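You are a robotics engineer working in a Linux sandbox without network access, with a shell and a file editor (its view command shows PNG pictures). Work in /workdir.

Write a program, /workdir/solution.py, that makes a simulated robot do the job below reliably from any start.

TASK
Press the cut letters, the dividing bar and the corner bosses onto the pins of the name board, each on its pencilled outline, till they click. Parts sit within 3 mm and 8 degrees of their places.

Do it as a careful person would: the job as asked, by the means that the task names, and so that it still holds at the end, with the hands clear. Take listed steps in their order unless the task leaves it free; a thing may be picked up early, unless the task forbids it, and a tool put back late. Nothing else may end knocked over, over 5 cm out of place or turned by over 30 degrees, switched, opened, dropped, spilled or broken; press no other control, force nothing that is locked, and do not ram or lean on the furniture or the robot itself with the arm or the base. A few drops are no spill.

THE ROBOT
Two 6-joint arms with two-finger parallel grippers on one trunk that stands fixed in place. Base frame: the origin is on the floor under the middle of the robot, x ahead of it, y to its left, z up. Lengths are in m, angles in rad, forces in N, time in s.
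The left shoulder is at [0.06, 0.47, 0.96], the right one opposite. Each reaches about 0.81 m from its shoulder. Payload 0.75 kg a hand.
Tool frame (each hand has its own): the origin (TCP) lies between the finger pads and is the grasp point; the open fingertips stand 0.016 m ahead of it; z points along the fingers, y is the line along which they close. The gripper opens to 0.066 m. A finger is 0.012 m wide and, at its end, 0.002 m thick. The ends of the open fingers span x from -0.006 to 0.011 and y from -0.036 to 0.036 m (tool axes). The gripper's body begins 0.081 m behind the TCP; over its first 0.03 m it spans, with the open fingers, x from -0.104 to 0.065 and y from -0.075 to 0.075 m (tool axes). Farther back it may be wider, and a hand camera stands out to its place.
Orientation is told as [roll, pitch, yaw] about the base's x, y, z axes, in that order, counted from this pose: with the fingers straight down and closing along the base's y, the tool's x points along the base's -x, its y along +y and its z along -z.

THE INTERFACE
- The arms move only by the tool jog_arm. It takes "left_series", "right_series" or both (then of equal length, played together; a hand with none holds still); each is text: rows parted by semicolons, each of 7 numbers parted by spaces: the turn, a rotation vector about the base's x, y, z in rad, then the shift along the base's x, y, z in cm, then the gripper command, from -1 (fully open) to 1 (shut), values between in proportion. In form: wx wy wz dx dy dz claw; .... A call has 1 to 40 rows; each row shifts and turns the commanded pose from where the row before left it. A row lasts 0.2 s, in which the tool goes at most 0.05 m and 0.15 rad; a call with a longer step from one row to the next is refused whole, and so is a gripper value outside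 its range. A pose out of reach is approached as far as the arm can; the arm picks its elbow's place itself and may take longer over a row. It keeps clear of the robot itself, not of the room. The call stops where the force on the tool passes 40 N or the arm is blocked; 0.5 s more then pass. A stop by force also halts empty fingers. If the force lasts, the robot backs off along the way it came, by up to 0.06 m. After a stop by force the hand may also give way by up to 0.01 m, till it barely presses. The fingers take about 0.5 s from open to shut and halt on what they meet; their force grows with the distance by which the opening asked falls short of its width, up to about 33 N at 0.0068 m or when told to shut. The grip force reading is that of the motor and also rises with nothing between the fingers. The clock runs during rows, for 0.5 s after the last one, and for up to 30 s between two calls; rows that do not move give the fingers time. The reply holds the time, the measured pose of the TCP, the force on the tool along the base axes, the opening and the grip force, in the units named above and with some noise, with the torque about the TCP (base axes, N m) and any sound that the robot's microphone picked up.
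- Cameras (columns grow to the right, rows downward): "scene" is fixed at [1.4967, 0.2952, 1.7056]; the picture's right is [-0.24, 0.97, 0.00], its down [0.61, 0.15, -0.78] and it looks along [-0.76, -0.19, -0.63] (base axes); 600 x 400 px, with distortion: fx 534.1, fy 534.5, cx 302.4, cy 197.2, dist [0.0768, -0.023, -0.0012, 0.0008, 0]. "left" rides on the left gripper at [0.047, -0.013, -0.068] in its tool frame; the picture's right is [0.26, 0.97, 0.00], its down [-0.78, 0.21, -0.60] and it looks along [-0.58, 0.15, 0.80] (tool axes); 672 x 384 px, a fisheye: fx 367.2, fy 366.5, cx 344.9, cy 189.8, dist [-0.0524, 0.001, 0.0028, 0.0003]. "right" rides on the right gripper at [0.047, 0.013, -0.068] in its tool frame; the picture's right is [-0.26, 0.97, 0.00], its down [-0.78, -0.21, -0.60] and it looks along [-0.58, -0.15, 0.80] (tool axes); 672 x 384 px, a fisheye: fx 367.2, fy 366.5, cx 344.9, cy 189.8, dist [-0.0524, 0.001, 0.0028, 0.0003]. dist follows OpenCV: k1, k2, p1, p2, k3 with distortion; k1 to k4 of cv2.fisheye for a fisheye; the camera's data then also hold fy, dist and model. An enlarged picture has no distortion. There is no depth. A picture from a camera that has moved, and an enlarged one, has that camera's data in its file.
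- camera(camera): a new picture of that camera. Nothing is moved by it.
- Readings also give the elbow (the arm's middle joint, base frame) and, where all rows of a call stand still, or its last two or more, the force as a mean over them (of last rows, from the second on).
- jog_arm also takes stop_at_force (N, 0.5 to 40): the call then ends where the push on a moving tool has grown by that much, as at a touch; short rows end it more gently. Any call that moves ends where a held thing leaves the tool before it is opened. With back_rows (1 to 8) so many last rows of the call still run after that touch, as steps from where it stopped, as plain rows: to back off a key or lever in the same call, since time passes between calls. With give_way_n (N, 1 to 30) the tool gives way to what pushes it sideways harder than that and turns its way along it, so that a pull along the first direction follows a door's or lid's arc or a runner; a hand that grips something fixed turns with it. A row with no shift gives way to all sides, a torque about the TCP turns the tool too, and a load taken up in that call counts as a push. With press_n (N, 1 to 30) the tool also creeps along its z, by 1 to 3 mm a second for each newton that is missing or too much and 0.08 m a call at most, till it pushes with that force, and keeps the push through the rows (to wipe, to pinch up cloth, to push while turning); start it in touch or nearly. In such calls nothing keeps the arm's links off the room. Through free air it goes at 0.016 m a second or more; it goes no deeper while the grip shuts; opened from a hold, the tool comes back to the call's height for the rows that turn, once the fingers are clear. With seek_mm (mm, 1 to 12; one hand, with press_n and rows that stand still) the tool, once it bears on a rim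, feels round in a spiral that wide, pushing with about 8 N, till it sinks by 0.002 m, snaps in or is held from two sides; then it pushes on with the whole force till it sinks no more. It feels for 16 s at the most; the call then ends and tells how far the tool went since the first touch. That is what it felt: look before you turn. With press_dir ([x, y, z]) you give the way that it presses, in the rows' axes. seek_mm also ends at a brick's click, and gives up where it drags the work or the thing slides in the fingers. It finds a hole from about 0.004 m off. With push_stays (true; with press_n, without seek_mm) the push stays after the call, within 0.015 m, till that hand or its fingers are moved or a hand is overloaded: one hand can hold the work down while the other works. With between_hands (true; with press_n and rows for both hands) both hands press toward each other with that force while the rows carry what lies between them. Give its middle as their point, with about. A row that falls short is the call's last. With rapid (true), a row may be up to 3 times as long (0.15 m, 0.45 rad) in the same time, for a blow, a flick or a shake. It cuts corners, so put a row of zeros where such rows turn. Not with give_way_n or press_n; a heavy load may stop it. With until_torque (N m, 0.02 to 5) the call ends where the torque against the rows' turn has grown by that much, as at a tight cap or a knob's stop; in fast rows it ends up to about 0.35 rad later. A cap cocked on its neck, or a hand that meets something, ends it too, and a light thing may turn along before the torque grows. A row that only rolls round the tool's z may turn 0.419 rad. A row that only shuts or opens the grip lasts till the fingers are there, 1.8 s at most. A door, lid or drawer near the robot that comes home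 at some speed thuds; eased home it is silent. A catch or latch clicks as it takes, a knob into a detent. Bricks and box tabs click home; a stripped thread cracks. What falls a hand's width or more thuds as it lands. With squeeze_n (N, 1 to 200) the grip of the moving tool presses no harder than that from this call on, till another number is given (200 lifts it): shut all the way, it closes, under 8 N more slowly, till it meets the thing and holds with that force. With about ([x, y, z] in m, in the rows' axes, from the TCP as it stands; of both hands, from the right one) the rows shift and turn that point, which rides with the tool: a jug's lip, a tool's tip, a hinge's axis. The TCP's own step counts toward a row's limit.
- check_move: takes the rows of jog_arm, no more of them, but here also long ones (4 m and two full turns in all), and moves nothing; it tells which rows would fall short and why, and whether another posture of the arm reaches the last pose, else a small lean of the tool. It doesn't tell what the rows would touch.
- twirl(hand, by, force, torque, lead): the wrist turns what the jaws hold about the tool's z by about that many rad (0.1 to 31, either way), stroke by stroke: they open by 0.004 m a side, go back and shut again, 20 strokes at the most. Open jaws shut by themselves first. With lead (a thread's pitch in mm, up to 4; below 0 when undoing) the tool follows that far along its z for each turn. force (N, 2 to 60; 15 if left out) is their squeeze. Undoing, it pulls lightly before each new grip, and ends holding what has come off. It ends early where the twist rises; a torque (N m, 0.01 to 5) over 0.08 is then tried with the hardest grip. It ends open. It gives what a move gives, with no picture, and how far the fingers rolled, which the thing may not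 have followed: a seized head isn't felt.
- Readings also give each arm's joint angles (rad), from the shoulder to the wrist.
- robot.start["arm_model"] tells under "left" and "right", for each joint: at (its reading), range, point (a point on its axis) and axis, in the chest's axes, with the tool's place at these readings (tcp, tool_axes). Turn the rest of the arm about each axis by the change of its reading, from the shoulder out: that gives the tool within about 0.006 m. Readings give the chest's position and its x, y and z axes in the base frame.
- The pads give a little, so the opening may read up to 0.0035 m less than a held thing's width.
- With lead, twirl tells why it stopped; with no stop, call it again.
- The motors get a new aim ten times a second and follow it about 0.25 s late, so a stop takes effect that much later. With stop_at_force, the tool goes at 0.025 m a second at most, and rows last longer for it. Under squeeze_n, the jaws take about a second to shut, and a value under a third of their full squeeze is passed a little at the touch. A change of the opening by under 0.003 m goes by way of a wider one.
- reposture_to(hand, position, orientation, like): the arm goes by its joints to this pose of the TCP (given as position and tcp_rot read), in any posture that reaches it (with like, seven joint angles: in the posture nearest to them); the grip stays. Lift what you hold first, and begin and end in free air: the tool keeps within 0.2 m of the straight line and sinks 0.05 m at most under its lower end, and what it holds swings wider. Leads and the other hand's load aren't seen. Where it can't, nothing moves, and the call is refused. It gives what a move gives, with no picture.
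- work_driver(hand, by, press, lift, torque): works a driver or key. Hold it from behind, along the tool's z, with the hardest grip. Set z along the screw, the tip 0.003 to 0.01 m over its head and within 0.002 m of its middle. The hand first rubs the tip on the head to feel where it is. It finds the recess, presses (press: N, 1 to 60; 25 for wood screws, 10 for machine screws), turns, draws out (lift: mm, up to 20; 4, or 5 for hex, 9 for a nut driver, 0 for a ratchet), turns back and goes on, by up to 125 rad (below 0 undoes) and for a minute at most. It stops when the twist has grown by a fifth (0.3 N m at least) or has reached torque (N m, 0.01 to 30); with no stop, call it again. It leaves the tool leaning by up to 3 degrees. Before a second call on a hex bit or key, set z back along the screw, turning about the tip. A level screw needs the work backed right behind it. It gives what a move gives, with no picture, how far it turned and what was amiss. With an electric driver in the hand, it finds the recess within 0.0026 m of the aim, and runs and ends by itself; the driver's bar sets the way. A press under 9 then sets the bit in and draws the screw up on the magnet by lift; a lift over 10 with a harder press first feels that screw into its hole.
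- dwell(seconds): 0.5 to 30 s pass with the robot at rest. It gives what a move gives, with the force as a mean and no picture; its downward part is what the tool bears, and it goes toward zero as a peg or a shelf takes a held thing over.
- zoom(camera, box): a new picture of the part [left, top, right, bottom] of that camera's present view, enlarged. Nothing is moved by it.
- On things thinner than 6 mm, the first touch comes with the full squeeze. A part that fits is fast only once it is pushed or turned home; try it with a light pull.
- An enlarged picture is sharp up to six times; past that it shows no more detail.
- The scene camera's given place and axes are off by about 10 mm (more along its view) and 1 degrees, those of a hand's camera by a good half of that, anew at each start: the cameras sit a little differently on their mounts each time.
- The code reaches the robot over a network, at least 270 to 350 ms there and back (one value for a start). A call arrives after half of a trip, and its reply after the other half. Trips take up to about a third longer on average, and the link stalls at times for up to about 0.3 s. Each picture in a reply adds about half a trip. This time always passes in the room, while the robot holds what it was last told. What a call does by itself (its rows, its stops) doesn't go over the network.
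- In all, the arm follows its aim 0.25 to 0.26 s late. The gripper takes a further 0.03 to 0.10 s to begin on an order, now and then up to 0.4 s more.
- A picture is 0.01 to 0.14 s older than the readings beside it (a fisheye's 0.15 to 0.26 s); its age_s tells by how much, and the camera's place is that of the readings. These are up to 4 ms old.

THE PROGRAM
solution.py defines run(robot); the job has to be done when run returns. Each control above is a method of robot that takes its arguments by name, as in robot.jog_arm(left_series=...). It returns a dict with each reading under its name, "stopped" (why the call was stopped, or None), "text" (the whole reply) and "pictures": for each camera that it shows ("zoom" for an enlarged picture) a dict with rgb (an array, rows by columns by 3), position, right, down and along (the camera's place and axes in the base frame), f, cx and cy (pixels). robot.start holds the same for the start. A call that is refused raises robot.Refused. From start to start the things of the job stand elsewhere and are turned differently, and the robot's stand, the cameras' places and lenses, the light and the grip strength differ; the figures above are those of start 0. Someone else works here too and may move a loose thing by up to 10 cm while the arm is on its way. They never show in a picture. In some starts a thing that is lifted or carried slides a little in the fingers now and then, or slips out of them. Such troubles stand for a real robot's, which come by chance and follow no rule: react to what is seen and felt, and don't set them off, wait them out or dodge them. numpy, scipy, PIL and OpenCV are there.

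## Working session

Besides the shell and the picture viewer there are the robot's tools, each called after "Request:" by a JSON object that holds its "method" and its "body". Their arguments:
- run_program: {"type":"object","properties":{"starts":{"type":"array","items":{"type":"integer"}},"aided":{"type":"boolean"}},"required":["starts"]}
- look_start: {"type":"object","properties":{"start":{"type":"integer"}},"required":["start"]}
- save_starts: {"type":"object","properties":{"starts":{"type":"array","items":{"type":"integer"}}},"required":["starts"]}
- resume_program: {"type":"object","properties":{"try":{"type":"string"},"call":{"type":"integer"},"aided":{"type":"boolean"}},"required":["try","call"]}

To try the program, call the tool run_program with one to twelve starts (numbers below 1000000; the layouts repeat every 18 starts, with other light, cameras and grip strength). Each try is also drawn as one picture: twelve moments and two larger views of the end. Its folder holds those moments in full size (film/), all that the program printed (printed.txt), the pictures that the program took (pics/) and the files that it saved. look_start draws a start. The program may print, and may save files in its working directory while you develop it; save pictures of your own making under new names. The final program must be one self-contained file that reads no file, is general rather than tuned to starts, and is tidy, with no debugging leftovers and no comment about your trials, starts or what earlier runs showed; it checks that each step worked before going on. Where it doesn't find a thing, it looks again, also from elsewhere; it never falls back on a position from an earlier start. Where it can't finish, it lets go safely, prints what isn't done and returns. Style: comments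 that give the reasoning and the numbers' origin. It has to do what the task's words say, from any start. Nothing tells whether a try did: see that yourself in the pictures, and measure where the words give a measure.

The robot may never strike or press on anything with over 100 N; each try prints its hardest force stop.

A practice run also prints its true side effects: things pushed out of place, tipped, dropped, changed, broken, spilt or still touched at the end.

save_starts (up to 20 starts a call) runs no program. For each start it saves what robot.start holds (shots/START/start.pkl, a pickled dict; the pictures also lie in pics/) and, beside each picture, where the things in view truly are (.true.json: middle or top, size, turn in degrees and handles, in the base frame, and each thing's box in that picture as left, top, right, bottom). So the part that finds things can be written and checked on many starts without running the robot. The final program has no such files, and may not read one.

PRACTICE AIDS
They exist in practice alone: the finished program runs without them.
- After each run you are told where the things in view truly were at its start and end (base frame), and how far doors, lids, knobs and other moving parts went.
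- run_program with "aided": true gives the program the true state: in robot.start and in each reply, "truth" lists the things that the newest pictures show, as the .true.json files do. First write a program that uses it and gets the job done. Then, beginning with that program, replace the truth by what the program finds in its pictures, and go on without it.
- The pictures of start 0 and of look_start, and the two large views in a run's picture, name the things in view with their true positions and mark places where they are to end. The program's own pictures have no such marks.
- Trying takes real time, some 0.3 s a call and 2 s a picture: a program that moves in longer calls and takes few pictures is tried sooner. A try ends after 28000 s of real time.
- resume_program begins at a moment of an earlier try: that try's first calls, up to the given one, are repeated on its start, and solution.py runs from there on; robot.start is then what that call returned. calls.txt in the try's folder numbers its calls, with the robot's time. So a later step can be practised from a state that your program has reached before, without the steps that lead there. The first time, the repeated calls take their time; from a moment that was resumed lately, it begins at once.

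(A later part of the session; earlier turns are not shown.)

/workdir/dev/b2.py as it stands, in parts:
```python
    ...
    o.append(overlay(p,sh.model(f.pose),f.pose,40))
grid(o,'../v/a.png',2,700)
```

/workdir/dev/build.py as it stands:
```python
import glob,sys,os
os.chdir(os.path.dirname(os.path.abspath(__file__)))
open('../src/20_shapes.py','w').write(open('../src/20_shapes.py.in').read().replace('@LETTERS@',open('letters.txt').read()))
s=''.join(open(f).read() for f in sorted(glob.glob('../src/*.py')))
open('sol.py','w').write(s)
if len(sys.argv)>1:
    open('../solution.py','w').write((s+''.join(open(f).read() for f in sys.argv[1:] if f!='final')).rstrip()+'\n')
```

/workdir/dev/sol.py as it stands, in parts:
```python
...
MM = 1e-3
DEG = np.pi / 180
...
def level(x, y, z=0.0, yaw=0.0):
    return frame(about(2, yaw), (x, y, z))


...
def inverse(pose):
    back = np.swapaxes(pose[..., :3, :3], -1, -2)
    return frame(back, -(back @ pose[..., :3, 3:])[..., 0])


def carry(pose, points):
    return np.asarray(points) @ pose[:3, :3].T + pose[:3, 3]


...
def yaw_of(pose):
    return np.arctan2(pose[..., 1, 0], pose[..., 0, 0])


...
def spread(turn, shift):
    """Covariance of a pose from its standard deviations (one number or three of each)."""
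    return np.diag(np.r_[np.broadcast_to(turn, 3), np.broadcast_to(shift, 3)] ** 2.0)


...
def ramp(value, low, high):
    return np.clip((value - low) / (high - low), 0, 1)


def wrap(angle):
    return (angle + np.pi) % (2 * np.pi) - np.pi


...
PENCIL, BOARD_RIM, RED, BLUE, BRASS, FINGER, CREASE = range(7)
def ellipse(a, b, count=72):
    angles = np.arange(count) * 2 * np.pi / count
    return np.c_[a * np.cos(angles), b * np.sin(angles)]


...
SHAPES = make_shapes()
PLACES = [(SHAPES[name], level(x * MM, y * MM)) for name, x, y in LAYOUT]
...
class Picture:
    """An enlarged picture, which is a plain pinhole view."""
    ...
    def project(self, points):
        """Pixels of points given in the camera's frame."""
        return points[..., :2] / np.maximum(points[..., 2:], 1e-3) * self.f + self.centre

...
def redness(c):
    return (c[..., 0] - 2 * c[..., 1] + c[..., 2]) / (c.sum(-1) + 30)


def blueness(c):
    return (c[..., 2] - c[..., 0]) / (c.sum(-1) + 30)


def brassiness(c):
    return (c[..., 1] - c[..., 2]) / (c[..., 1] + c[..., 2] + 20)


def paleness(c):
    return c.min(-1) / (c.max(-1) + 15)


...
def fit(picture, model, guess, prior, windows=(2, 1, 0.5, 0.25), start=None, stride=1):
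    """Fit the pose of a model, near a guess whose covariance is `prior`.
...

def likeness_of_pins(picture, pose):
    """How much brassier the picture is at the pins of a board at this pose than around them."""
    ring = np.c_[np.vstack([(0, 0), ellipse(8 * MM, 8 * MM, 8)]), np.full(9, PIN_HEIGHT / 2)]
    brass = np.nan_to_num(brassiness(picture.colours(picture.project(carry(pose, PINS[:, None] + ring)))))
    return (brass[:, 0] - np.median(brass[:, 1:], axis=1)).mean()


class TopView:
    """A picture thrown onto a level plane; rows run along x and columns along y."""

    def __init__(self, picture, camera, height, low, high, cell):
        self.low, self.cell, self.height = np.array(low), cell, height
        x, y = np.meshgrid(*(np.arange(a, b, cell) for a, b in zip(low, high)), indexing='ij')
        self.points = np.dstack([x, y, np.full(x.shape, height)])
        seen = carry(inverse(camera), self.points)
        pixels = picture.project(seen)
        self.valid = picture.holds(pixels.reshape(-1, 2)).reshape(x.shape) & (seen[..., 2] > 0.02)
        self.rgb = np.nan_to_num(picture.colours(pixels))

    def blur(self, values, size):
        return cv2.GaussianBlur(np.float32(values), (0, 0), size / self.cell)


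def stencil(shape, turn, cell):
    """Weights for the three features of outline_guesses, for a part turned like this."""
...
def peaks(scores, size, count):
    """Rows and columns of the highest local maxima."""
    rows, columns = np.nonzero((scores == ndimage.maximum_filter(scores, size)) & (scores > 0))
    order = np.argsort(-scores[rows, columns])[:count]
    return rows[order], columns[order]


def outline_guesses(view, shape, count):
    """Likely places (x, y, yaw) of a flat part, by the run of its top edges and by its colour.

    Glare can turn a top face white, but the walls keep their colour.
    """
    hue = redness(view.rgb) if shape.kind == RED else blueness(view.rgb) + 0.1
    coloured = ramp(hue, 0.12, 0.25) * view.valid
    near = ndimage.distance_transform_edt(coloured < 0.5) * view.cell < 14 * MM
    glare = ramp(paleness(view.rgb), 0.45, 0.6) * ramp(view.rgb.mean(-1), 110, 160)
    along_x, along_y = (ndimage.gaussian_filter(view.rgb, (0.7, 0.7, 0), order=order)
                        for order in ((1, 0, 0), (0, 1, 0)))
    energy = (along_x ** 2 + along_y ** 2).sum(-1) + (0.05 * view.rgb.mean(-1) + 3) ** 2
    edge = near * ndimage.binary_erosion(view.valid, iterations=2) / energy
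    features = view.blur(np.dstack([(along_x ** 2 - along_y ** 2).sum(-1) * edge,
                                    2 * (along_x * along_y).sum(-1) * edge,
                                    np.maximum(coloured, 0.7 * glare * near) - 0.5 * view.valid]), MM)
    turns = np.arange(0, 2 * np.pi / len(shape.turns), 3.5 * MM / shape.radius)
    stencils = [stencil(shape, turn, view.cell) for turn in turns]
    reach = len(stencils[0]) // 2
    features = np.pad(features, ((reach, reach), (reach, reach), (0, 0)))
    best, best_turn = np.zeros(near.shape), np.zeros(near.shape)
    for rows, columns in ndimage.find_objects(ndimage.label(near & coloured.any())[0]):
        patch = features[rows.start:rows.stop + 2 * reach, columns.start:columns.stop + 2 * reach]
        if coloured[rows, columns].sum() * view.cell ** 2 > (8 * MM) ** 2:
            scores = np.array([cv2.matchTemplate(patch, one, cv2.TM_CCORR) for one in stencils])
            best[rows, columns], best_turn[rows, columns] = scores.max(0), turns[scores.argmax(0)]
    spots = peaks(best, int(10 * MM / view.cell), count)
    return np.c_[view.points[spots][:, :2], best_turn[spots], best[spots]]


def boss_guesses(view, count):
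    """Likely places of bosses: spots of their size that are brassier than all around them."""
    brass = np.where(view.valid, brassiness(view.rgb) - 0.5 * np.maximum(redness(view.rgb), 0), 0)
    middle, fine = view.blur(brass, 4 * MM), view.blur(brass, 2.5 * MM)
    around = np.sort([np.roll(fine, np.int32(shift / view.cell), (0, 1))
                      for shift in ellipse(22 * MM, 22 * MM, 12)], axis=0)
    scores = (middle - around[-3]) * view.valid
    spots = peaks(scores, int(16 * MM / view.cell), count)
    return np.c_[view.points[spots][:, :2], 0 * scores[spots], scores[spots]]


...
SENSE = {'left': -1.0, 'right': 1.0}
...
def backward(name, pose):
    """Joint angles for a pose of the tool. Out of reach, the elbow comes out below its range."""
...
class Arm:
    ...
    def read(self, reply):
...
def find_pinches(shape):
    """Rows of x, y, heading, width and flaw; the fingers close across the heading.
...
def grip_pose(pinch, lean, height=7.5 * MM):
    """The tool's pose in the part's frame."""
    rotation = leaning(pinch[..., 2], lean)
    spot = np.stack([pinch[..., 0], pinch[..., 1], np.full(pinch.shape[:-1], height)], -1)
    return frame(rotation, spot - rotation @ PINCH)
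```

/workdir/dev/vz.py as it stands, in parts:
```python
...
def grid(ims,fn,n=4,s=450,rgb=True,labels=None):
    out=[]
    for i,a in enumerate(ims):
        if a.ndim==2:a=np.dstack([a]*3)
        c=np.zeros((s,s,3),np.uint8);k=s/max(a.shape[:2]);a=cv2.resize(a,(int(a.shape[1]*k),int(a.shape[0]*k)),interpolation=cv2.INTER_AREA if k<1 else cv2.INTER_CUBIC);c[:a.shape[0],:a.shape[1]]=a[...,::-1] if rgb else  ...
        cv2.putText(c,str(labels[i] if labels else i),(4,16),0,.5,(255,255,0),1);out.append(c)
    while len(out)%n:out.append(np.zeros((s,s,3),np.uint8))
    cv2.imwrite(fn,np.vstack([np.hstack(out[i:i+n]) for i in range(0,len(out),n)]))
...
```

```bash
cd /workdir/dev; ls /tmp/sc*.pkl | wc -l; python3 build.py; cat > s2.py <<'E'
import pickle,glob,sys,time
from sol import *;from vz import *
np.set_printoptions(suppress=True,linewidth=200,precision=2)
for n in (eval(sys.argv[1]) if len(sys.argv)>1 else range(18,36)):
    P,bp,tr=pickle.load(open('/tmp/sc%d.pkl'%n,'rb'));P.rgb=np.float32(P.rgb)
    B=level(*tr[0]['centre'][:2],.752,tr[0]['yaw']*DEG);C=B@inverse(bp)
    t0=time.time();V=TopView(P,C,.752,(.2,-.6),(.9,.8),1.5*MM)
    s=''
    for name,sh in SHAPES.items():
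        idx=[i for i,(a,_) in enumerate(PLACES) if a is sh]
        G=outline_guesses(V,sh,8) if name!='boss' else boss_guesses(TopView(P,C,.749,(.2,-.6),(.9,.8),1.5*MM),16)
        rk=[]
        for i in idx:
            t=tr[i+1];d=np.linalg.norm(G[:,:2]-t['centre'][:2],axis=1)
            k=d.argmin();dy=0 if name=='boss' else min(abs(wrap(G[k,2]-t['yaw']*DEG+u)) for u in sh.turns)
            rk.append('%d(%.0f,%.0f)%.2f'%(k,d[k]*1e3,dy/DEG,G[k,3]) if d[k]<.012 and dy<.3 else 'MISS')
        s+=' %s:'%name+','.join(rk)
    print(n,s,'%.1fs'%(time.time()-t0))
E
python3 s2.py
```

```text
18
18  aa:0(2,1)0.93 na:0(1,0)1.04 da:0(1,1)0.95 ni:0(2,0)0.95 la:0(2,4)1.02 ya:0(1,1)1.05 o:1(0,5)1.06,0(2,4)1.07 bar:1(1,1)0.69 boss:0(3,0)0.24,1(9,0)0.23,3(5,0)0.20,2(1,0)0.21 8.1s
19  aa:1(2,3)0.61 na:0(1,2)0.98 da:0(2,1)0.89 ni:0(1,1)1.03 la:0(1,0)1.02 ya:0(0,2)1.03 o:1(2,10)0.94,0(1,4)1.07 bar:0(1,0)0.93 boss:2(11,0)0.30,3(9,0)0.28,1(7,0)0.32,0(9,0)0.34 8.9s
20  aa:0(1,1)0.90 na:0(2,1)1.03 da:0(1,1)0.81 ni:MISS la:0(1,4)1.01 ya:0(2,0)1.04 o:MISS,0(0,8)1.05 bar:1(1,1)0.71 boss:3(9,0)0.25,0(9,0)0.28,1(9,0)0.27,2(7,0)0.25 8.4s
21  aa:0(2,2)0.95 na:0(1,1)0.89 da:0(3,1)0.66 ni:0(0,2)1.00 la:0(3,2)1.01 ya:0(3,1)0.90 o:0(2,2)1.06,1(3,2)0.95 bar:0(2,0)1.07 boss:2(4,0)0.26,3(4,0)0.25,0(6,0)0.33,1(5,0)0.30 8.3s
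22  aa:0(1,4)0.73 na:0(2,2)1.00 da:0(2,2)0.87 ni:MISS la:0(2,3)1.01 ya:0(1,1)1.02 o:1(1,2)0.91,0(2,4)1.05 bar:1(3,1)1.00 boss:2(10,0)0.32,3(8,0)0.28,MISS,MISS 4.8s
23  aa:1(1,2)0.55 na:0(1,1)1.04 da:1(1,0)0.64 ni:0(1,0)1.03 la:0(1,3)1.06 ya:0(1,1)1.04 o:1(3,3)1.05,0(2,9)1.10 bar:1(2,1)0.83 boss:3(9,0)0.23,4(10,0)0.23,2(1,0)0.24,1(1,0)0.24 5.2s
24  aa:0(1,3)0.95 na:0(1,1)1.01 da:0(1,2)0.97 ni:MISS la:0(2,2)1.02 ya:0(1,2)1.01 o:1(2,12)0.91,0(1,1)0.98 bar:0(2,0)0.96 boss:2(10,0)0.23,3(3,0)0.21,1(5,0)0.24,0(7,0)0.25 5.1s
25  aa:MISS na:0(1,1)0.98 da:0(0,3)0.75 ni:0(2,2)0.99 la:0(2,0)1.03 ya:0(1,0)1.04 o:5(2,15)0.70,0(1,5)1.10 bar:MISS boss:2(10,0)0.26,4(1,0)0.22,1(7,0)0.27,0(4,0)0.28 5.8s
26  aa:0(1,0)0.78 na:0(0,1)1.02 da:1(2,3)0.61 ni:0(0,0)0.95 la:0(1,2)1.03 ya:0(1,1)1.06 o:2(1,10)0.86,0(1,5)1.07 bar:MISS boss:MISS,4(4,0)0.24,1(10,0)0.32,0(10,0)0.36 8.1s
27  aa:1(2,0)0.59 na:0(2,2)0.98 da:0(2,3)0.98 ni:0(1,2)0.97 la:0(4,1)1.03 ya:0(3,1)1.03 o:1(2,0)0.91,0(3,8)1.06 bar:0(3,1)0.91 boss:1(10,0)0.30,3(12,0)0.29,0(11,0)0.35,2(12,0)0.30 8.6s
28  aa:0(4,2)0.82 na:0(4,3)0.86 da:0(2,0)0.98 ni:0(1,2)1.02 la:0(3,0)1.04 ya:0(3,2)1.03 o:1(2,3)0.86,0(2,4)1.08 bar:0(5,0)0.95 boss:3(8,0)0.27,2(9,0)0.28,0(5,0)0.36,1(6,0)0.34 7.3s
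29  aa:0(1,2)0.90 na:0(0,3)0.67 da:0(1,2)1.00 ni:0(1,1)0.96 la:0(1,3)0.81 ya:0(0,1)0.93 o:0(1,12)1.03,1(1,11)0.96 bar:0(1,0)1.11 boss:2(4,0)0.26,3(6,0)0.22,0(9,0)0.34,1(9,0)0.34 8.2s
30  aa:3(4,2)0.54 na:0(1,1)0.82 da:0(3,1)1.01 ni:0(2,3)1.03 la:0(3,3)0.97 ya:0(4,2)0.98 o:MISS,1(3,3)0.98 bar:0(4,1)1.09 boss:2(4,0)0.25,3(4,0)0.25,MISS,MISS 8.9s
31  aa:0(3,2)0.76 na:0(2,2)0.84 da:0(1,2)1.02 ni:0(1,2)1.00 la:0(3,1)0.98 ya:0(2,1)0.83 o:0(1,5)1.07,1(2,4)1.04 bar:0(1,0)1.07 boss:3(3,0)0.25,2(5,0)0.26,0(10,0)0.36,1(10,0)0.33 7.0s
32  aa:0(2,1)0.72 na:0(2,2)1.00 da:0(1,2)0.93 ni:0(1,1)0.74 la:0(2,4)0.99 ya:0(3,1)1.00 o:1(3,11)0.93,0(2,17)0.99 bar:1(3,1)0.93 boss:MISS,4(6,0)0.21,0(11,0)0.36,1(11,0)0.36 7.7s
33  aa:0(1,3)0.92 na:0(1,0)0.90 da:0(1,1)0.98 ni:0(1,3)1.03 la:0(2,5)0.97 ya:0(1,0)0.87 o:1(1,12)1.04,0(2,14)1.07 bar:0(3,1)1.01 boss:2(9,0)0.36,3(9,0)0.30,MISS,0(12,0)0.40 8.2s
34  aa:0(3,2)0.82 na:0(3,2)0.97 da:0(2,2)0.73 ni:0(2,1)0.81 la:0(2,2)1.05 ya:0(1,1)1.05 o:1(2,1)0.95,0(3,4)1.06 bar:MISS boss:1(3,0)0.26,3(10,0)0.23,2(4,0)0.25,0(3,0)0.26 7.8s
35  aa:0(2,2)0.68 na:0(1,0)1.03 da:0(1,3)0.88 ni:0(1,2)0.89 la:0(3,0)1.02 ya:0(2,1)1.03 o:2(2,9)0.79,0(3,5)1.06 bar:0(4,1)0.97 boss:0(11,0)0.35,3(12,0)0.31,1(10,0)0.33,2(10,0)0.31 6.8s
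```

```bash
cd /workdir/dev; cat > s3.py <<'E'
import pickle,glob,sys,time
from sol import *;from vz import *
ims=[];ns=eval(sys.argv[1])
for n in ns:
    P,bp,tr=pickle.load(open('/tmp/sc%d.pkl'%n,'rb'));P.rgb=np.float32(P.rgb)
    B=level(*tr[0]['centre'][:2],.752,tr[0]['yaw']*DEG);C=B@inverse(bp)
    V=TopView(P,C,.752,(.22,-.52),(.85,.72),1.3*MM)
    im=np.clip(V.rgb,0,255).astype(np.uint8).copy()
    for (sh,_),t in zip(PLACES,tr[1:]):
        o=carry(level(*t['centre'][:2],0,t['yaw']*DEG),sh.outline[::4,:3])
        for x,y,_ in o:
            r,c=int((x-V.low[0])/V.cell),int((y-V.low[1])/V.cell)
            if 0<=r<im.shape[0] and 0<=c<im.shape[1]: im[r,c]=(0,255,0)
    cv2.putText(im,str(n),(4,20),0,.7,(255,255,0),2);ims.append(im)
while len(ims)%2:ims.append(ims[0]*0)
cv2.imwrite('../v/a.png',np.vstack([np.hstack(ims[i:i+2]) for i in range(0,len(ims),2)])[...,::-1])
E
python3 s3.py "[20,22,25,26,30,34]"
```

```text
(no output)
```

View /workdir/v/a.png

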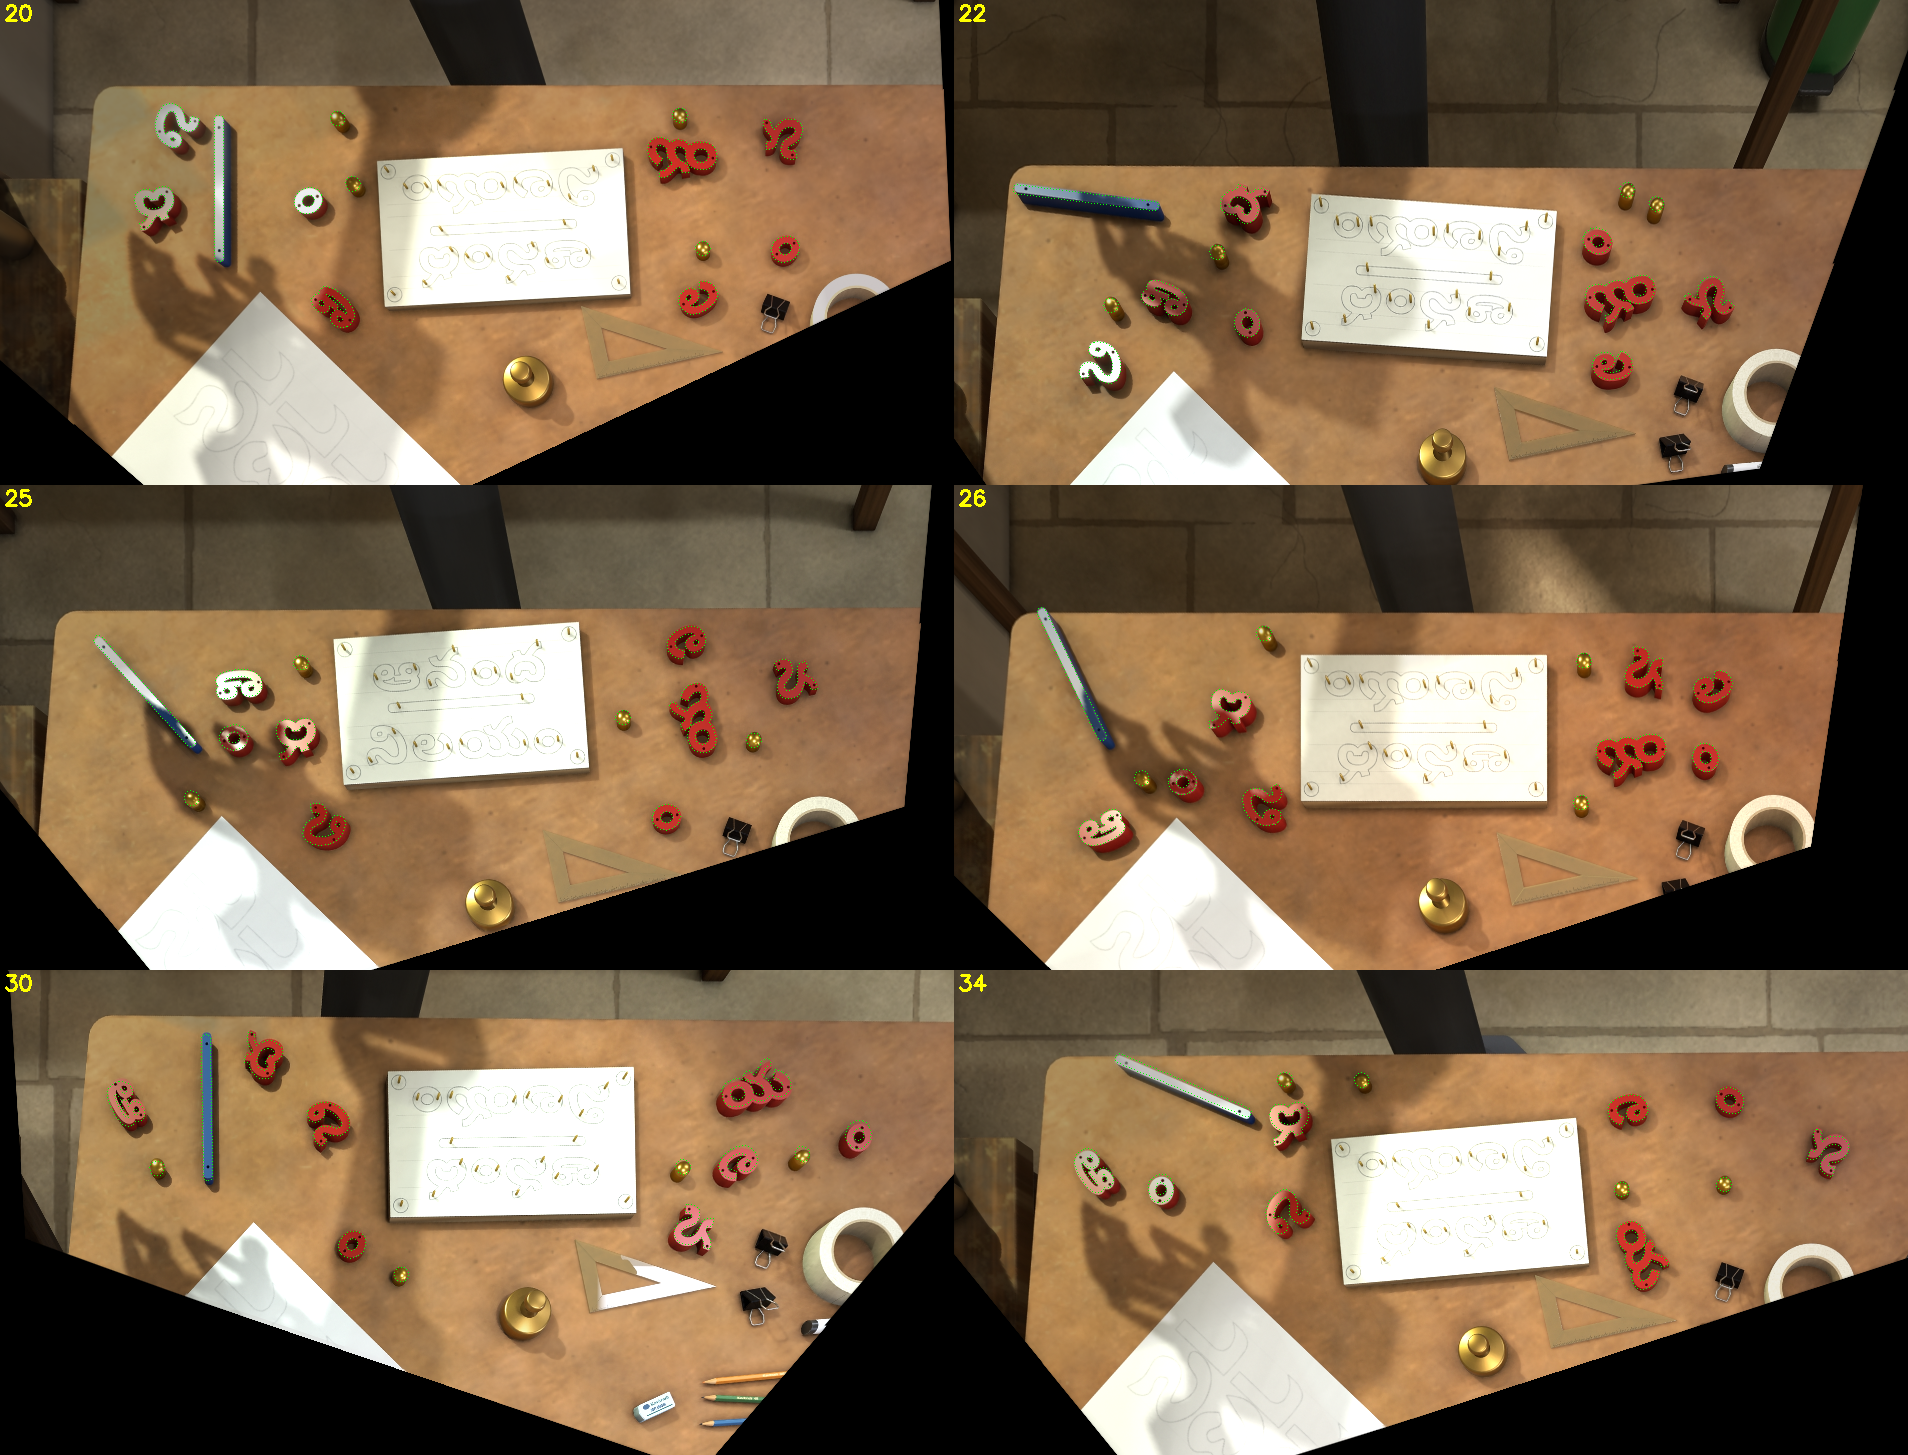

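```bash
cd /workdir/dev; python3 - <<'E'
p='../src/35_finding.py';s=open(p).read()
i=s.index('def likeness_of_pins');j=s.index('class TopView');s=s[:i]+s[j:]
i=s.index('def outline_guesses')
s=s[:i]+'''def outline_guesses(view, shape, count):
    """Likely places (x, y, yaw) of a flat part, by the run of its top edges and by its colour.

    Glare can turn a top face white, so pale patches count too where they are as thin as a part.
    """
    hue = redness(view.rgb) if shape.kind == RED else blueness(view.rgb) + 0.1
    pale = ramp(paleness(view.rgb), 0.45, 0.6) * ramp(view.rgb.mean(-1), 100, 150)
    glare = pale - ndimage.grey_opening(pale, int(20 * MM / view.cell))
    coloured = np.maximum(ramp(hue, 0.12, 0.25), 0.8 * glare) * view.valid
    solid = ndimage.binary_opening(coloured > 0.5, iterations=1)
    near = ndimage.distance_transform_edt(~solid) * view.cell < 14 * MM
    along_x, along_y = (ndimage.gaussian_filter(view.rgb, (0.7, 0.7, 0), order=order)
                        for order in ((1, 0, 0), (0, 1, 0)))
    energy = (along_x ** 2 + along_y ** 2).sum(-1) + (0.05 * view.rgb.mean(-1) + 3) ** 2
    edge = near * ndimage.binary_erosion(view.valid, iterations=2) / energy
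    features = view.blur(np.dstack([(along_x ** 2 - along_y ** 2).sum(-1) * edge,
                                    2 * (along_x * along_y).sum(-1) * edge,
                                    coloured - 0.5 * view.valid]), MM)
    turns = np.arange(0, 2 * np.pi / len(shape.turns), 3.5 * MM / shape.radius)
    stencils = [stencil(shape, turn, view.cell) for turn in turns]
    reach = len(stencils[0]) // 2
    features = np.pad(features, ((reach, reach), (reach, reach), (0, 0)))
    best, best_turn = np.zeros(near.shape), np.zeros(near.shape)
    for rows, columns in ndimage.find_objects(ndimage.label(near & solid.any())[0]):
        patch = features[rows.start:rows.stop + 2 * reach, columns.start:columns.stop + 2 * reach]
        if solid[rows, columns].sum() * view.cell ** 2 > (8 * MM) ** 2:
            scores = np.array([cv2.matchTemplate(patch, one, cv2.TM_CCORR) for one in stencils])
            best[rows, columns], best_turn[rows, columns] = scores.max(0), turns[scores.argmax(0)]
    spots = peaks(best, int(10 * MM / view.cell), count)
    return np.c_[view.points[spots][:, :2], best_turn[spots], best[spots]]


def boss_guesses(view, count):
    """Likely places of bosses: spots of their size that are brassier than all around them."""
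    brass = np.where(view.valid, brassiness(view.rgb) - 0.5 * np.maximum(redness(view.rgb), 0), 0)
    middle, fine = view.blur(brass, 4 * MM), view.blur(brass, 2.5 * MM)
    around = np.sort([np.roll(fine, np.int32(shift / view.cell), (0, 1))
                      for shift in ellipse(22 * MM, 22 * MM, 12)], axis=0)
    scores = (middle - around[-3]) * view.valid
    spots = peaks(scores, int(16 * MM / view.cell), count)
    return np.c_[view.points[spots][:, :2], 0 * scores[spots], scores[spots]]


'''
open(p,'w').write(s)
E
python3 build.py; cat > s2.py <<'E'
import pickle,glob,sys,time
from sol import *;from vz import *
np.set_printoptions(suppress=True,linewidth=200,precision=2)
for n in (eval(sys.argv[1]) if len(sys.argv)>1 else range(18,36)):
    P,bp,tr=pickle.load(open('/tmp/sc%d.pkl'%n,'rb'));P.rgb=np.float32(P.rgb)
    B=level(*tr[0]['centre'][:2],.752,tr[0]['yaw']*DEG);C=B@inverse(bp)
    t0=time.time();V=TopView(P,C,.752,(.2,-.6),(.9,.8),1.5*MM)
    s=''
    for name,sh in SHAPES.items():
        idx=[i for i,(a,_) in enumerate(PLACES) if a is sh]
        G=outline_guesses(V,sh,4+len(idx)) if name!='boss' else boss_guesses(TopView(P,C,.744,(.2,-.6),(.9,.8),1.5*MM),9)
        good=[];bad=[]
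        for x,y,yaw,sc in G:
            g=inverse(C)@level(x,y,.74,yaw)
            f=fit(P,sh.model,g,spread([.3*DEG,.3*DEG,20*DEG if name!='boss' else .1*DEG],[.008,.008,.001]),(5,3,2,1,.6,.6) if name=='boss' else (2,1,.6,.6))
            T=C@f.pose;ok=None
            for i in idx:
                t=tr[i+1];d=np.linalg.norm(T[:2,3]-t['centre'][:2]);dy=0 if name=='boss' else min(abs(wrap(yaw_of(T)-t['yaw']*DEG+u)) for u in sh.turns)
                if d<.008 and (dy<.3 or name=='o'):ok=(d,dy)
            if ok:good.append('%.2f/%.2f(%.0f,%.0f)'%(sc,f.share,ok[0]*1e3,ok[1]/DEG))
            else:bad.append((f.share,sc))
        b=max(bad,key=lambda b:b[0]*b[1]) if bad else (0,0)
        s+=' %s:'%name+','.join(good)+' !%.2f/%.2f'%(b[1],b[0])
    print(n,s,'%.0fs'%(time.time()-t0))
E
python3 s2.py "range(18,27)" > /tmp/o1 & python3 s2.py "range(27,36)" > /tmp/o2; wait; cat /tmp/o1 /tmp/o2
```

```text
18  aa:0.93/0.66(1,0) !0.64/0.30 na:1.04/0.82(1,1) !0.67/0.46 da:0.95/0.75(1,1) !0.63/0.37 ni:0.95/0.75(2,0) !0.65/0.43 la:1.02/0.81(1,1) !0.74/0.40 ya:1.05/0.86(0,0) !0.44/0.23 o:1.07/0.85(1,0),1.06/0.79(1,0) !0.83/0.33 bar:0.96/0.69(2,0) !0.49/0.42 boss:0.24/0.77(1,0),0.23/0.79(2,0),0.21/0.73(0,0),0.20/0.75(1,0) !0.12/0.16 16s
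19  aa:0.73/0.61(1,0) !0.57/0.39 na:0.98/0.77(2,1) !0.70/0.51 da:0.89/0.77(0,0) !0.66/0.41 ni:1.03/0.85(1,0) !0.72/0.41 la:1.02/0.78(1,0) !0.67/0.35 ya:1.03/0.90(2,0) !0.49/0.25 o:1.07/0.82(2,0),0.99/0.69(1,1) !0.76/0.50 bar:0.96/0.90(1,0),0.86/0.90(1,0) !0.80/0.77 boss:0.34/0.66(2,0),0.32/0.81(2,0),0.30/0.83(0,0),0.28/0.64(1,0) !0.20/0.14 19s
20  aa:0.90/0.71(1,0) !0.56/0.40 na:1.03/0.82(3,0) !0.56/0.27 da:0.88/0.52(1,0) !0.63/0.39 ni:0.92/0.28(1,1) !0.67/0.44 la:1.01/0.85(2,0) !0.80/0.46 ya:1.04/0.85(3,0) !0.44/0.26 o:1.05/0.89(2,1),1.04/0.50(2,1) !0.87/0.41 bar:1.03/0.77(1,0) !0.77/0.20 boss:0.28/0.74(2,0),0.28/0.73(2,0),0.25/0.78(2,0),0.25/0.70(2,0) !0.08/0.16 17s
21  aa:0.95/0.73(1,0),0.63/0.73(2,0) !0.75/0.32 na:0.94/0.87(2,1) !0.68/0.45 da:0.68/0.70(3,0) !0.57/0.39 ni:1.00/0.86(0,1) !0.59/0.48 la:1.01/0.83(2,0) !0.70/0.38 ya:0.94/0.81(3,1) !0.41/0.22 o:1.06/0.76(1,1),0.95/0.78(3,0) !0.67/0.52 bar:1.07/0.74(2,1) !0.61/0.63 boss:0.32/0.85(3,0),0.30/0.81(2,0),0.26/0.79(1,0),0.25/0.85(2,0) !0.14/0.30 21s
22  aa:0.74/0.74(2,1) !0.55/0.43 na:1.00/0.86(1,0) !0.57/0.38 da:0.87/0.73(3,0) !0.62/0.41 ni:0.97/0.45(2,0) !0.62/0.49 la:1.01/0.86(1,0) !0.64/0.42 ya:1.02/0.80(1,0) !0.46/0.26 o:1.05/0.82(2,0),0.91/0.79(3,0) !0.71/0.50 bar:1.03/0.87(4,0),0.86/0.76(6,0) !0.78/0.71 boss:0.38/0.81(1,0),0.37/0.84(2,0),0.32/0.86(3,0),0.29/0.78(3,0) !0.10/0.12 17s
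23  aa: !0.58/0.38 na:1.04/0.88(0,0) !0.69/0.42 da:0.65/0.65(1,0) !0.64/0.34 ni:1.03/0.75(2,0) !0.70/0.49 la:1.06/0.83(0,1) !0.60/0.30 ya:1.04/0.86(1,1) !0.48/0.22 o:1.10/0.88(1,0),1.05/0.77(3,0) !0.76/0.50 bar:0.86/0.81(2,0) !0.41/0.51 boss:0.24/0.73(0,0),0.24/0.76(1,0),0.23/0.78(1,0),0.23/0.75(1,0) !0.15/0.30 17s
24  aa:0.95/0.72(1,0) !0.56/0.41 na:1.01/0.85(2,1) !0.63/0.35 da:0.97/0.81(0,0) !0.68/0.38 ni:0.92/0.47(1,0) !0.67/0.42 la:1.02/0.81(1,0) !0.79/0.43 ya:1.01/0.86(1,0) !0.49/0.24 o:0.98/0.79(2,0),0.95/0.63(1,0) !0.70/0.45 bar:0.99/0.85(1,0) !0.22/0.76 boss:0.26/0.73(1,0),0.24/0.73(1,0),0.23/0.74(1,0),0.21/0.60(1,0) !0.11/0.09 17s
25  aa:0.95/0.55(1,0) !0.65/0.36 na:0.98/0.83(2,1) !0.70/0.42 da:0.79/0.76(0,0) !0.66/0.42 ni:0.99/0.83(1,0) !0.63/0.45 la:1.03/0.85(2,0),0.63/0.85(2,0) !0.71/0.43 ya:1.04/0.87(3,1) !0.45/0.22 o:1.10/0.90(2,1),0.72/0.68(1,0) !0.74/0.48 bar:1.00/0.88(1,0),0.98/0.76(5,0) !0.21/0.08 boss:0.28/0.82(3,0),0.27/0.80(1,0),0.26/0.77(0,0),0.23/0.67(1,0),0.22/0.67(1,0) !0.10/0.18 17s
26  aa:0.80/0.69(0,0) !0.57/0.42 na:1.02/0.79(1,0) !0.57/0.46 da:0.62/0.62(1,1) !0.66/0.43 ni:0.95/0.79(2,0),0.64/0.22(3,16) !0.66/0.41 la:1.03/0.80(1,0) !0.61/0.36 ya:1.06/0.84(1,0) !0.47/0.26 o:1.07/0.83(1,0),0.87/0.76(1,1) !0.78/0.52 bar:0.98/0.69(2,0) !0.14/0.09 boss:0.36/0.81(2,0),0.33/0.78(1,0),0.31/0.69(2,0),0.29/0.67(2,0),0.24/0.67(2,0) !0.16/0.07 18s
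27  aa:0.55/0.67(3,0) !0.56/0.40 na:0.98/0.81(0,0),0.64/0.81(1,0) !0.62/0.46 da:0.98/0.80(2,0) !0.64/0.44 ni:0.97/0.84(2,1) !0.65/0.42 la:1.03/0.77(2,0) !0.66/0.37 ya:1.03/0.84(1,0) !0.48/0.27 o:1.06/0.81(1,0),0.91/0.71(3,0) !0.77/0.53 bar:0.95/0.85(5,0) !0.84/0.75 boss:0.35/0.82(1,0),0.30/0.88(1,0),0.30/0.85(2,0),0.30/0.85(3,0) !0.24/0.10 19s
28  aa:0.86/0.71(3,0) !0.54/0.39 na:0.90/0.82(4,1) !0.71/0.49 da:0.98/0.86(1,0),0.65/0.86(1,0) !0.54/0.36 ni:1.02/0.86(1,1) !0.56/0.42 la:1.04/0.81(4,1) !0.64/0.46 ya:1.03/0.87(3,1) !0.49/0.25 o:1.08/0.85(3,0),0.86/0.71(1,1) !0.73/0.48 bar:1.02/0.95(2,1),0.88/0.82(6,1) !0.75/0.27 boss:0.36/0.69(4,0),0.34/0.74(3,0),0.28/0.67(1,0),0.27/0.80(1,0) !0.18/0.18 17s
29  aa:0.90/0.75(0,0) !0.43/0.38 na:0.73/0.67(1,0) !0.62/0.42 da:1.00/0.80(1,0) !0.49/0.34 ni:0.96/0.81(1,0) !0.47/0.31 la:0.86/0.72(1,0) !0.73/0.43 ya:0.93/0.77(1,0) !0.36/0.23 o:1.03/0.85(1,0),0.96/0.72(2,1) !0.79/0.47 bar:1.11/0.65(1,0) !0.22/0.32 boss:0.35/0.68(1,0),0.34/0.61(2,0),0.26/0.64(1,0),0.22/0.79(1,0) !0.11/0.21 19s
30  aa:0.55/0.59(4,0) !0.68/0.30 na:0.84/0.78(1,1) !0.70/0.53 da:1.01/0.83(4,1),0.59/0.83(4,1) !0.53/0.42 ni:1.03/0.85(3,1),0.62/0.85(3,1) !0.50/0.44 la:0.97/0.75(2,1) !0.73/0.45 ya:0.98/0.74(3,1) !0.47/0.27 o:1.06/0.87(2,0),0.98/0.73(3,1) !0.83/0.49 bar:1.10/0.93(5,0),0.29/0.93(5,0) !1.05/0.77 boss:0.37/0.72(3,0),0.35/0.82(1,0),0.25/0.81(5,0),0.25/0.72(2,0) !0.14/0.24 21s
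31  aa:0.76/0.70(3,0) !0.55/0.38 na:0.84/0.72(2,0) !0.66/0.47 da:1.02/0.83(2,0) !0.48/0.37 ni:1.00/0.87(2,0) !0.55/0.39 la:0.98/0.72(2,0) !0.69/0.45 ya:0.84/0.76(1,0) !0.57/0.14 o:1.07/0.81(2,1),1.04/0.81(2,1) !0.65/0.52 bar:1.07/0.95(2,0) !0.89/0.76 boss:0.36/0.76(2,0),0.33/0.81(2,0),0.26/0.85(2,0),0.25/0.81(3,0) !0.10/0.33 22s
32  aa:0.71/0.66(3,0) !0.56/0.41 na:1.00/0.84(0,0) !0.57/0.33 da:0.93/0.71(3,0) !0.63/0.43 ni:0.75/0.70(3,1) !0.62/0.47 la:0.99/0.82(1,0) !0.63/0.32 ya:1.00/0.74(1,0) !0.50/0.28 o:0.99/0.64(6,6),0.98/0.58(5,0) !0.86/0.42 bar:1.01/0.90(4,0) !1.01/0.28 boss:0.36/0.82(1,0),0.36/0.84(1,0),0.31/0.76(3,0),0.28/0.71(4,0),0.21/0.71(5,0) !0.17/0.19 19s
33  aa:0.92/0.74(2,0) !0.68/0.33 na:0.90/0.80(1,1) !0.67/0.48 da:0.98/0.74(2,0) !0.50/0.37 ni:1.03/0.89(2,0) !0.51/0.41 la:0.97/0.78(1,0) !0.76/0.47 ya:0.88/0.77(1,1) !0.37/0.26 o:1.07/0.80(2,0),1.04/0.87(3,0) !0.74/0.44 bar:1.02/0.84(3,0) !0.07/0.24 boss:0.40/0.66(2,0),0.40/0.83(1,0),0.36/0.79(3,0),0.30/0.71(3,0) !0.19/0.09 20s
34  aa:0.88/0.59(2,1) !0.61/0.37 na:0.97/0.79(3,0) !0.51/0.42 da:0.75/0.62(1,0) !0.61/0.34 ni:0.81/0.75(1,1) !0.64/0.42 la:1.05/0.81(2,1) !0.66/0.29 ya:1.05/0.85(2,1) !0.48/0.20 o:1.06/0.85(3,1),0.99/0.71(2,0) !0.84/0.39 bar:0.99/0.55(2,0) !0.14/0.11 boss:0.26/0.76(3,0),0.26/0.62(1,0),0.25/0.75(4,0),0.24/0.79(2,0) !0.05/0.16 17s
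35  aa:0.69/0.60(3,0) !0.58/0.42 na:1.03/0.91(1,0) !0.57/0.41 da:0.88/0.79(2,0) !0.65/0.38 ni:0.89/0.77(2,1) !0.67/0.47 la:1.02/0.86(2,1) !0.64/0.42 ya:1.03/0.89(1,0) !0.48/0.26 o:1.06/0.85(0,0),0.79/0.67(3,0) !0.71/0.49 bar:0.99/0.88(6,0),0.83/0.17(6,5),0.69/0.88(5,0) !0.79/0.75 boss:0.36/0.77(3,0),0.32/0.88(0,0),0.31/0.89(0,0),0.31/0.81(3,0) !0.14/0.17 16s
```

```bash
cd /workdir/dev; cat > r1.py <<'E'
import pickle,glob,sys,time
from sol import *
np.set_printoptions(suppress=True,linewidth=200,precision=2)
TR={}
for n in range(18,36):
    TR[n%18]=pickle.load(open('/tmp/sc%d.pkl'%n,'rb'))[2]
pickle.dump(TR,open('TR.pkl','wb'))
PI={n:find_pinches(s) for n,s in SHAPES.items()}
for n,p in PI.items():print(n,len(p),(p[:,2]/DEG).astype(int)[:40])
for L,tr in sorted(TR.items()):
    B=level(*tr[0]['centre'][:2],.752,tr[0]['yaw']*DEG);s=''
    for sh,home in PLACES:
        best=[]
        for mx in (36,42):
            b=(0,'')
            for name in SENSE:
              for t in sh.turns or (0,):
                for lean in np.arange(12,mx+1,3)*DEG:
                    q=backward(name,B@home@level(0,0,0,t)@grip_pose(PI[sh.name],lean))
                    ok=(abs(q[:,5])<2.9)&(q[:,4]>.45)&(q[:,4]<2)&(abs(q[:,3])<2)
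                    e=np.where(ok,q[:,2],0).max()
                    if e>b[0]:b=(e,name[0])
            best.append(b)
        s+=' %s%.1f'%(best[0][1],best[0][0])+('/%.1f'%best[1][0] if best[0][0]<.9 else '    ')
    print('%2d'%L,B[:2,3],s)
E
python3 r1.py
```

```text
aa 35 [  0   5  10  14  20  25  29  35 145 150 155 160 165 170 175 180 185 190 195 200 205 210 215 220 225 310 315 320 325 330 335 340 345 350 355]
na 43 [  0   5  10  14  65  75  80  85  90  95 100 105 110 115 119 125 130 140 145 155 160 165 170 175 180 185 190 195 245 255 260 265 270 275 280 285 290 295 300 305]
da 57 [  0   5  10  14  20  25  29  35  40  45  50  55  59  65  70  75  80  85  90  95 100 105 110 115 119 125 160 165 170 175 180 185 190 195 200 205 210 215 220 225]
ni 36 [  0   5  10  20  25  29  65  75  80  85  90  95 100 105 110 150 155 160 165 170 175 180 185 190 195 250 255 260 265 270 275 280 285 290 350 355]
la 67 [  0   5  10  35  40  45  50  55  59  65  70  75  80  85  90  95 100 105 110 115 119 125 130 135 140 145 150 155 160 165 170 175 180 185 190 195 200 210 215 220]
ya 13 [  0   5  10  14  20  25 180 185 190 195 200 205 355]
o 72 [  0   5  10  14  20  25  29  35  40  45  50  55  59  65  70  75  80  85  90  95 100 105 110 115 119 125 130 135 140 145 150 155 160 165 170 175 180 185 190 195]
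bar 2 [  0 180]
boss 72 [  0   5  10  14  20  25  29  35  40  45  50  55  59  65  70  75  80  85  90  95 100 105 110 115 119 125 130 135 140 145 150 155 160 165 170 175 180 185 190 195]
 0 [0.56 0.04]  l1.1     l1.0     l0.7/0.9 r1.0     l1.7     l1.5     l1.2     r1.5     l0.7/0.8 l1.2     r1.0     l1.8     r1.6    
 1 [0.56 0.14]  l1.4     l1.3     l1.2     l1.0     l1.9     l1.7     l1.5     l1.3     l1.1     l1.4     l0.2/0.2 l2.0     r1.3    
 2 [0.52 0.13]  l1.6     l1.5     l1.4     l1.2     l2.1     l1.9     l1.6     l1.4     l1.4     l1.6     r0.7/0.8 l2.2     r1.5    
 3 [0.42 0.18]  l2.0     l1.9     l1.8     l1.7     l2.5     l2.3     l2.1     l1.9     l1.9     l2.0     l1.3     l2.6     l1.8    
 4 [0.58 0.1 ]  l1.1     l1.2     l1.0     l0.5/0.8 l1.7     l1.6     l1.3     r1.2     l0.8/0.8 l1.2     r0.6/0.8 l1.9     r1.4    
 5 [0.51 0.08]  l1.5     l1.4     l1.2     r1.1     l2.0     l1.7     l1.5     r1.5     l1.2     l1.4     r1.2     l2.1     r1.7    
 6 [0.51 0.1 ]  l1.5     l1.4     l1.3     l1.0     l1.9     l1.8     l1.5     r1.4     l1.3     l1.6     r0.9     l2.1     r1.6    
 7 [0.5  0.08]  r1.4     l1.6     l1.7     l1.9     r0.9     l1.2     l1.4     l1.6     l1.3     r1.7     l2.1     r1.1     l1.6    
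 8 [0.54 0.09]  l1.4     l1.3     l1.2     l0.9/1.0 l1.9     l1.7     l1.4     r1.4     l1.1     l1.4     r0.9     l2.0     r1.6    
 9 [0.51 0.1 ]  l1.6     l1.4     l1.3     l1.0     l2.0     l1.8     l1.5     r1.4     l1.4     l1.7     r0.8/1.0 l2.2     r1.6    
10 [0.45 0.17]  l1.9     l1.8     l1.7     l1.6     l2.3     l2.2     l2.0     l1.8     l1.7     l1.9     l1.2     l2.5     l1.7    
11 [0.55 0.12]  l1.4     l1.4     l1.2     l1.0     l1.9     l1.7     l1.5     l1.3     l1.2     l1.5     l0.2/0.6 l2.1     r1.4    
12 [0.44 0.14]  l1.9     l1.8     l1.7     l1.5     l2.3     l2.1     l1.9     l1.7     l1.8     l1.9     l1.1     l2.5     r1.6    
13 [0.52 0.1 ]  l1.5     l1.4     l1.3     l1.0     l2.0     l1.8     l1.5     r1.4     l1.3     l1.5     r1.0     l2.1     r1.6    
14 [0.47 0.13]  l1.8     l1.7     l1.5     l1.4     l2.2     l2.0     l1.8     l1.6     l1.6     l1.8     r1.1     l2.4     r1.6    
15 [0.58 0.08]  l1.0     l1.1     l0.8/0.9 r0.5/0.7 l1.7     l1.5     l1.3     r1.2     l0.6/0.7 l1.1     r0.6/0.8 l1.8     r1.4    
16 [0.52 0.14]  l1.6     l1.5     l1.4     l1.2     l2.1     l1.9     l1.6     l1.4     l1.4     l1.6     r0.4/0.7 l2.2     r1.4    
17 [0.47 0.18]  l1.9     l1.8     l1.7     l1.5     l2.3     l2.2     l2.0     l1.8     l1.7     l1.8     l1.2     l2.4     l1.7    
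```

```bash
cd /workdir/dev; grep -c heard ../runs/013*/printed.txt; grep -h -i -E "snap" ../runs/01[23]*/printed.txt | cut -c1-200 | head -20; cat > b3.py <<'E'
import pickle,glob,sys
from sol import *;from vz import *
ims=[];lab=[]
for d in sorted(glob.glob('../runs/01[235]*/D.pkl')):
    L=pickle.load(open(d,'rb'))
    for i,l in enumerate(L):
        for e,T in l.get('fits',[]):
            if len(e) and (e[:,6]==BRASS).all() :
                p=Picture(l['pic']);uv=p.project(carry(T,e[:,:3]));c=uv.mean(0).astype(int);r=int(np.ptp(uv,axis=0).max()*.8)
                im=np.clip(p.rgb,0,255).astype(np.uint8)[max(c[1]-r,0):c[1]+r,max(c[0]-r,0):c[0]+r]
                if im.size:ims.append(im);lab.append(d[8:-6].replace('_start','/')+' %d %s'%(i,l['tag']))
print(len(ims));grid(ims[:32],'../v/a.png',8,235,labels=lab)
E
python3 b3.py
```

```text
../runs/013_start10/printed.txt:1
../runs/013_start12/printed.txt:1
../runs/013_start3/printed.txt:2
   extra {'the left tool went since the first touch': [0.003, -0.0018, -0.0016], 'heard': 'snap', 'stopped in row 2 (left hand)': 'it sank and bears again, or is held from two sides; the commanded pos
   extra {'the left tool went since the first touch': [0.0003, -0.0002, -0.0015], 'heard': 'snap', 'stopped in row 2 (left hand)': 'it sank and bears again, or is held from two sides; the commanded po
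   extra {'the left tool went since the first touch': [-0.0032, 0.0023, -0.0105], 'heard': 'snap', 'stopped in row 2 (left hand)': 'it sank and bears again, or is held from two sides; the commanded po
   p 2 [-0.42  0.66 -0.25 -0.45 -0.45 -0.57] lag [  0.47  -2.84   1.91 -10.58   7.39   0.43] F [-1.9  5.3  6.3] snap
   extra {'the left tool went since the first touch': [0.0002, 0.0001, -0.0008], 'heard': 'snap', 'stopped in row 2 (left hand)': 'it sank and bears again, or is held from two sides; the commanded pos
   p 6 [-0.83  0.96 -0.31 -0.96 -0.86 -3.  ] lag [ -1.   -16.92  -1.14  12.05   2.06  -1.24] F [-6.2 -0.6 14. ] snap
   p 2 [-1.13  0.93 -0.04 -0.03  0.46  0.62] lag [-4.26  7.52 -1.96 -0.62  5.34 -0.85] F [ 3.1 -1.6  4.7] snap
   extra {'the left tool went since the first touch': [0.0001, -0.0002, -0.0014], 'heard': 'snap', 'stopped in row 2 (left hand)': 'it sank and bears again, or is held from two sides; the commanded po
   extra {'the left tool went since the first touch': [0.0056, -0.002, -0.0016], 'heard': 'snap', 'stopped in row 2 (left hand)': 'it sank and bears again, or is held from two sides; the commanded pos
12
```

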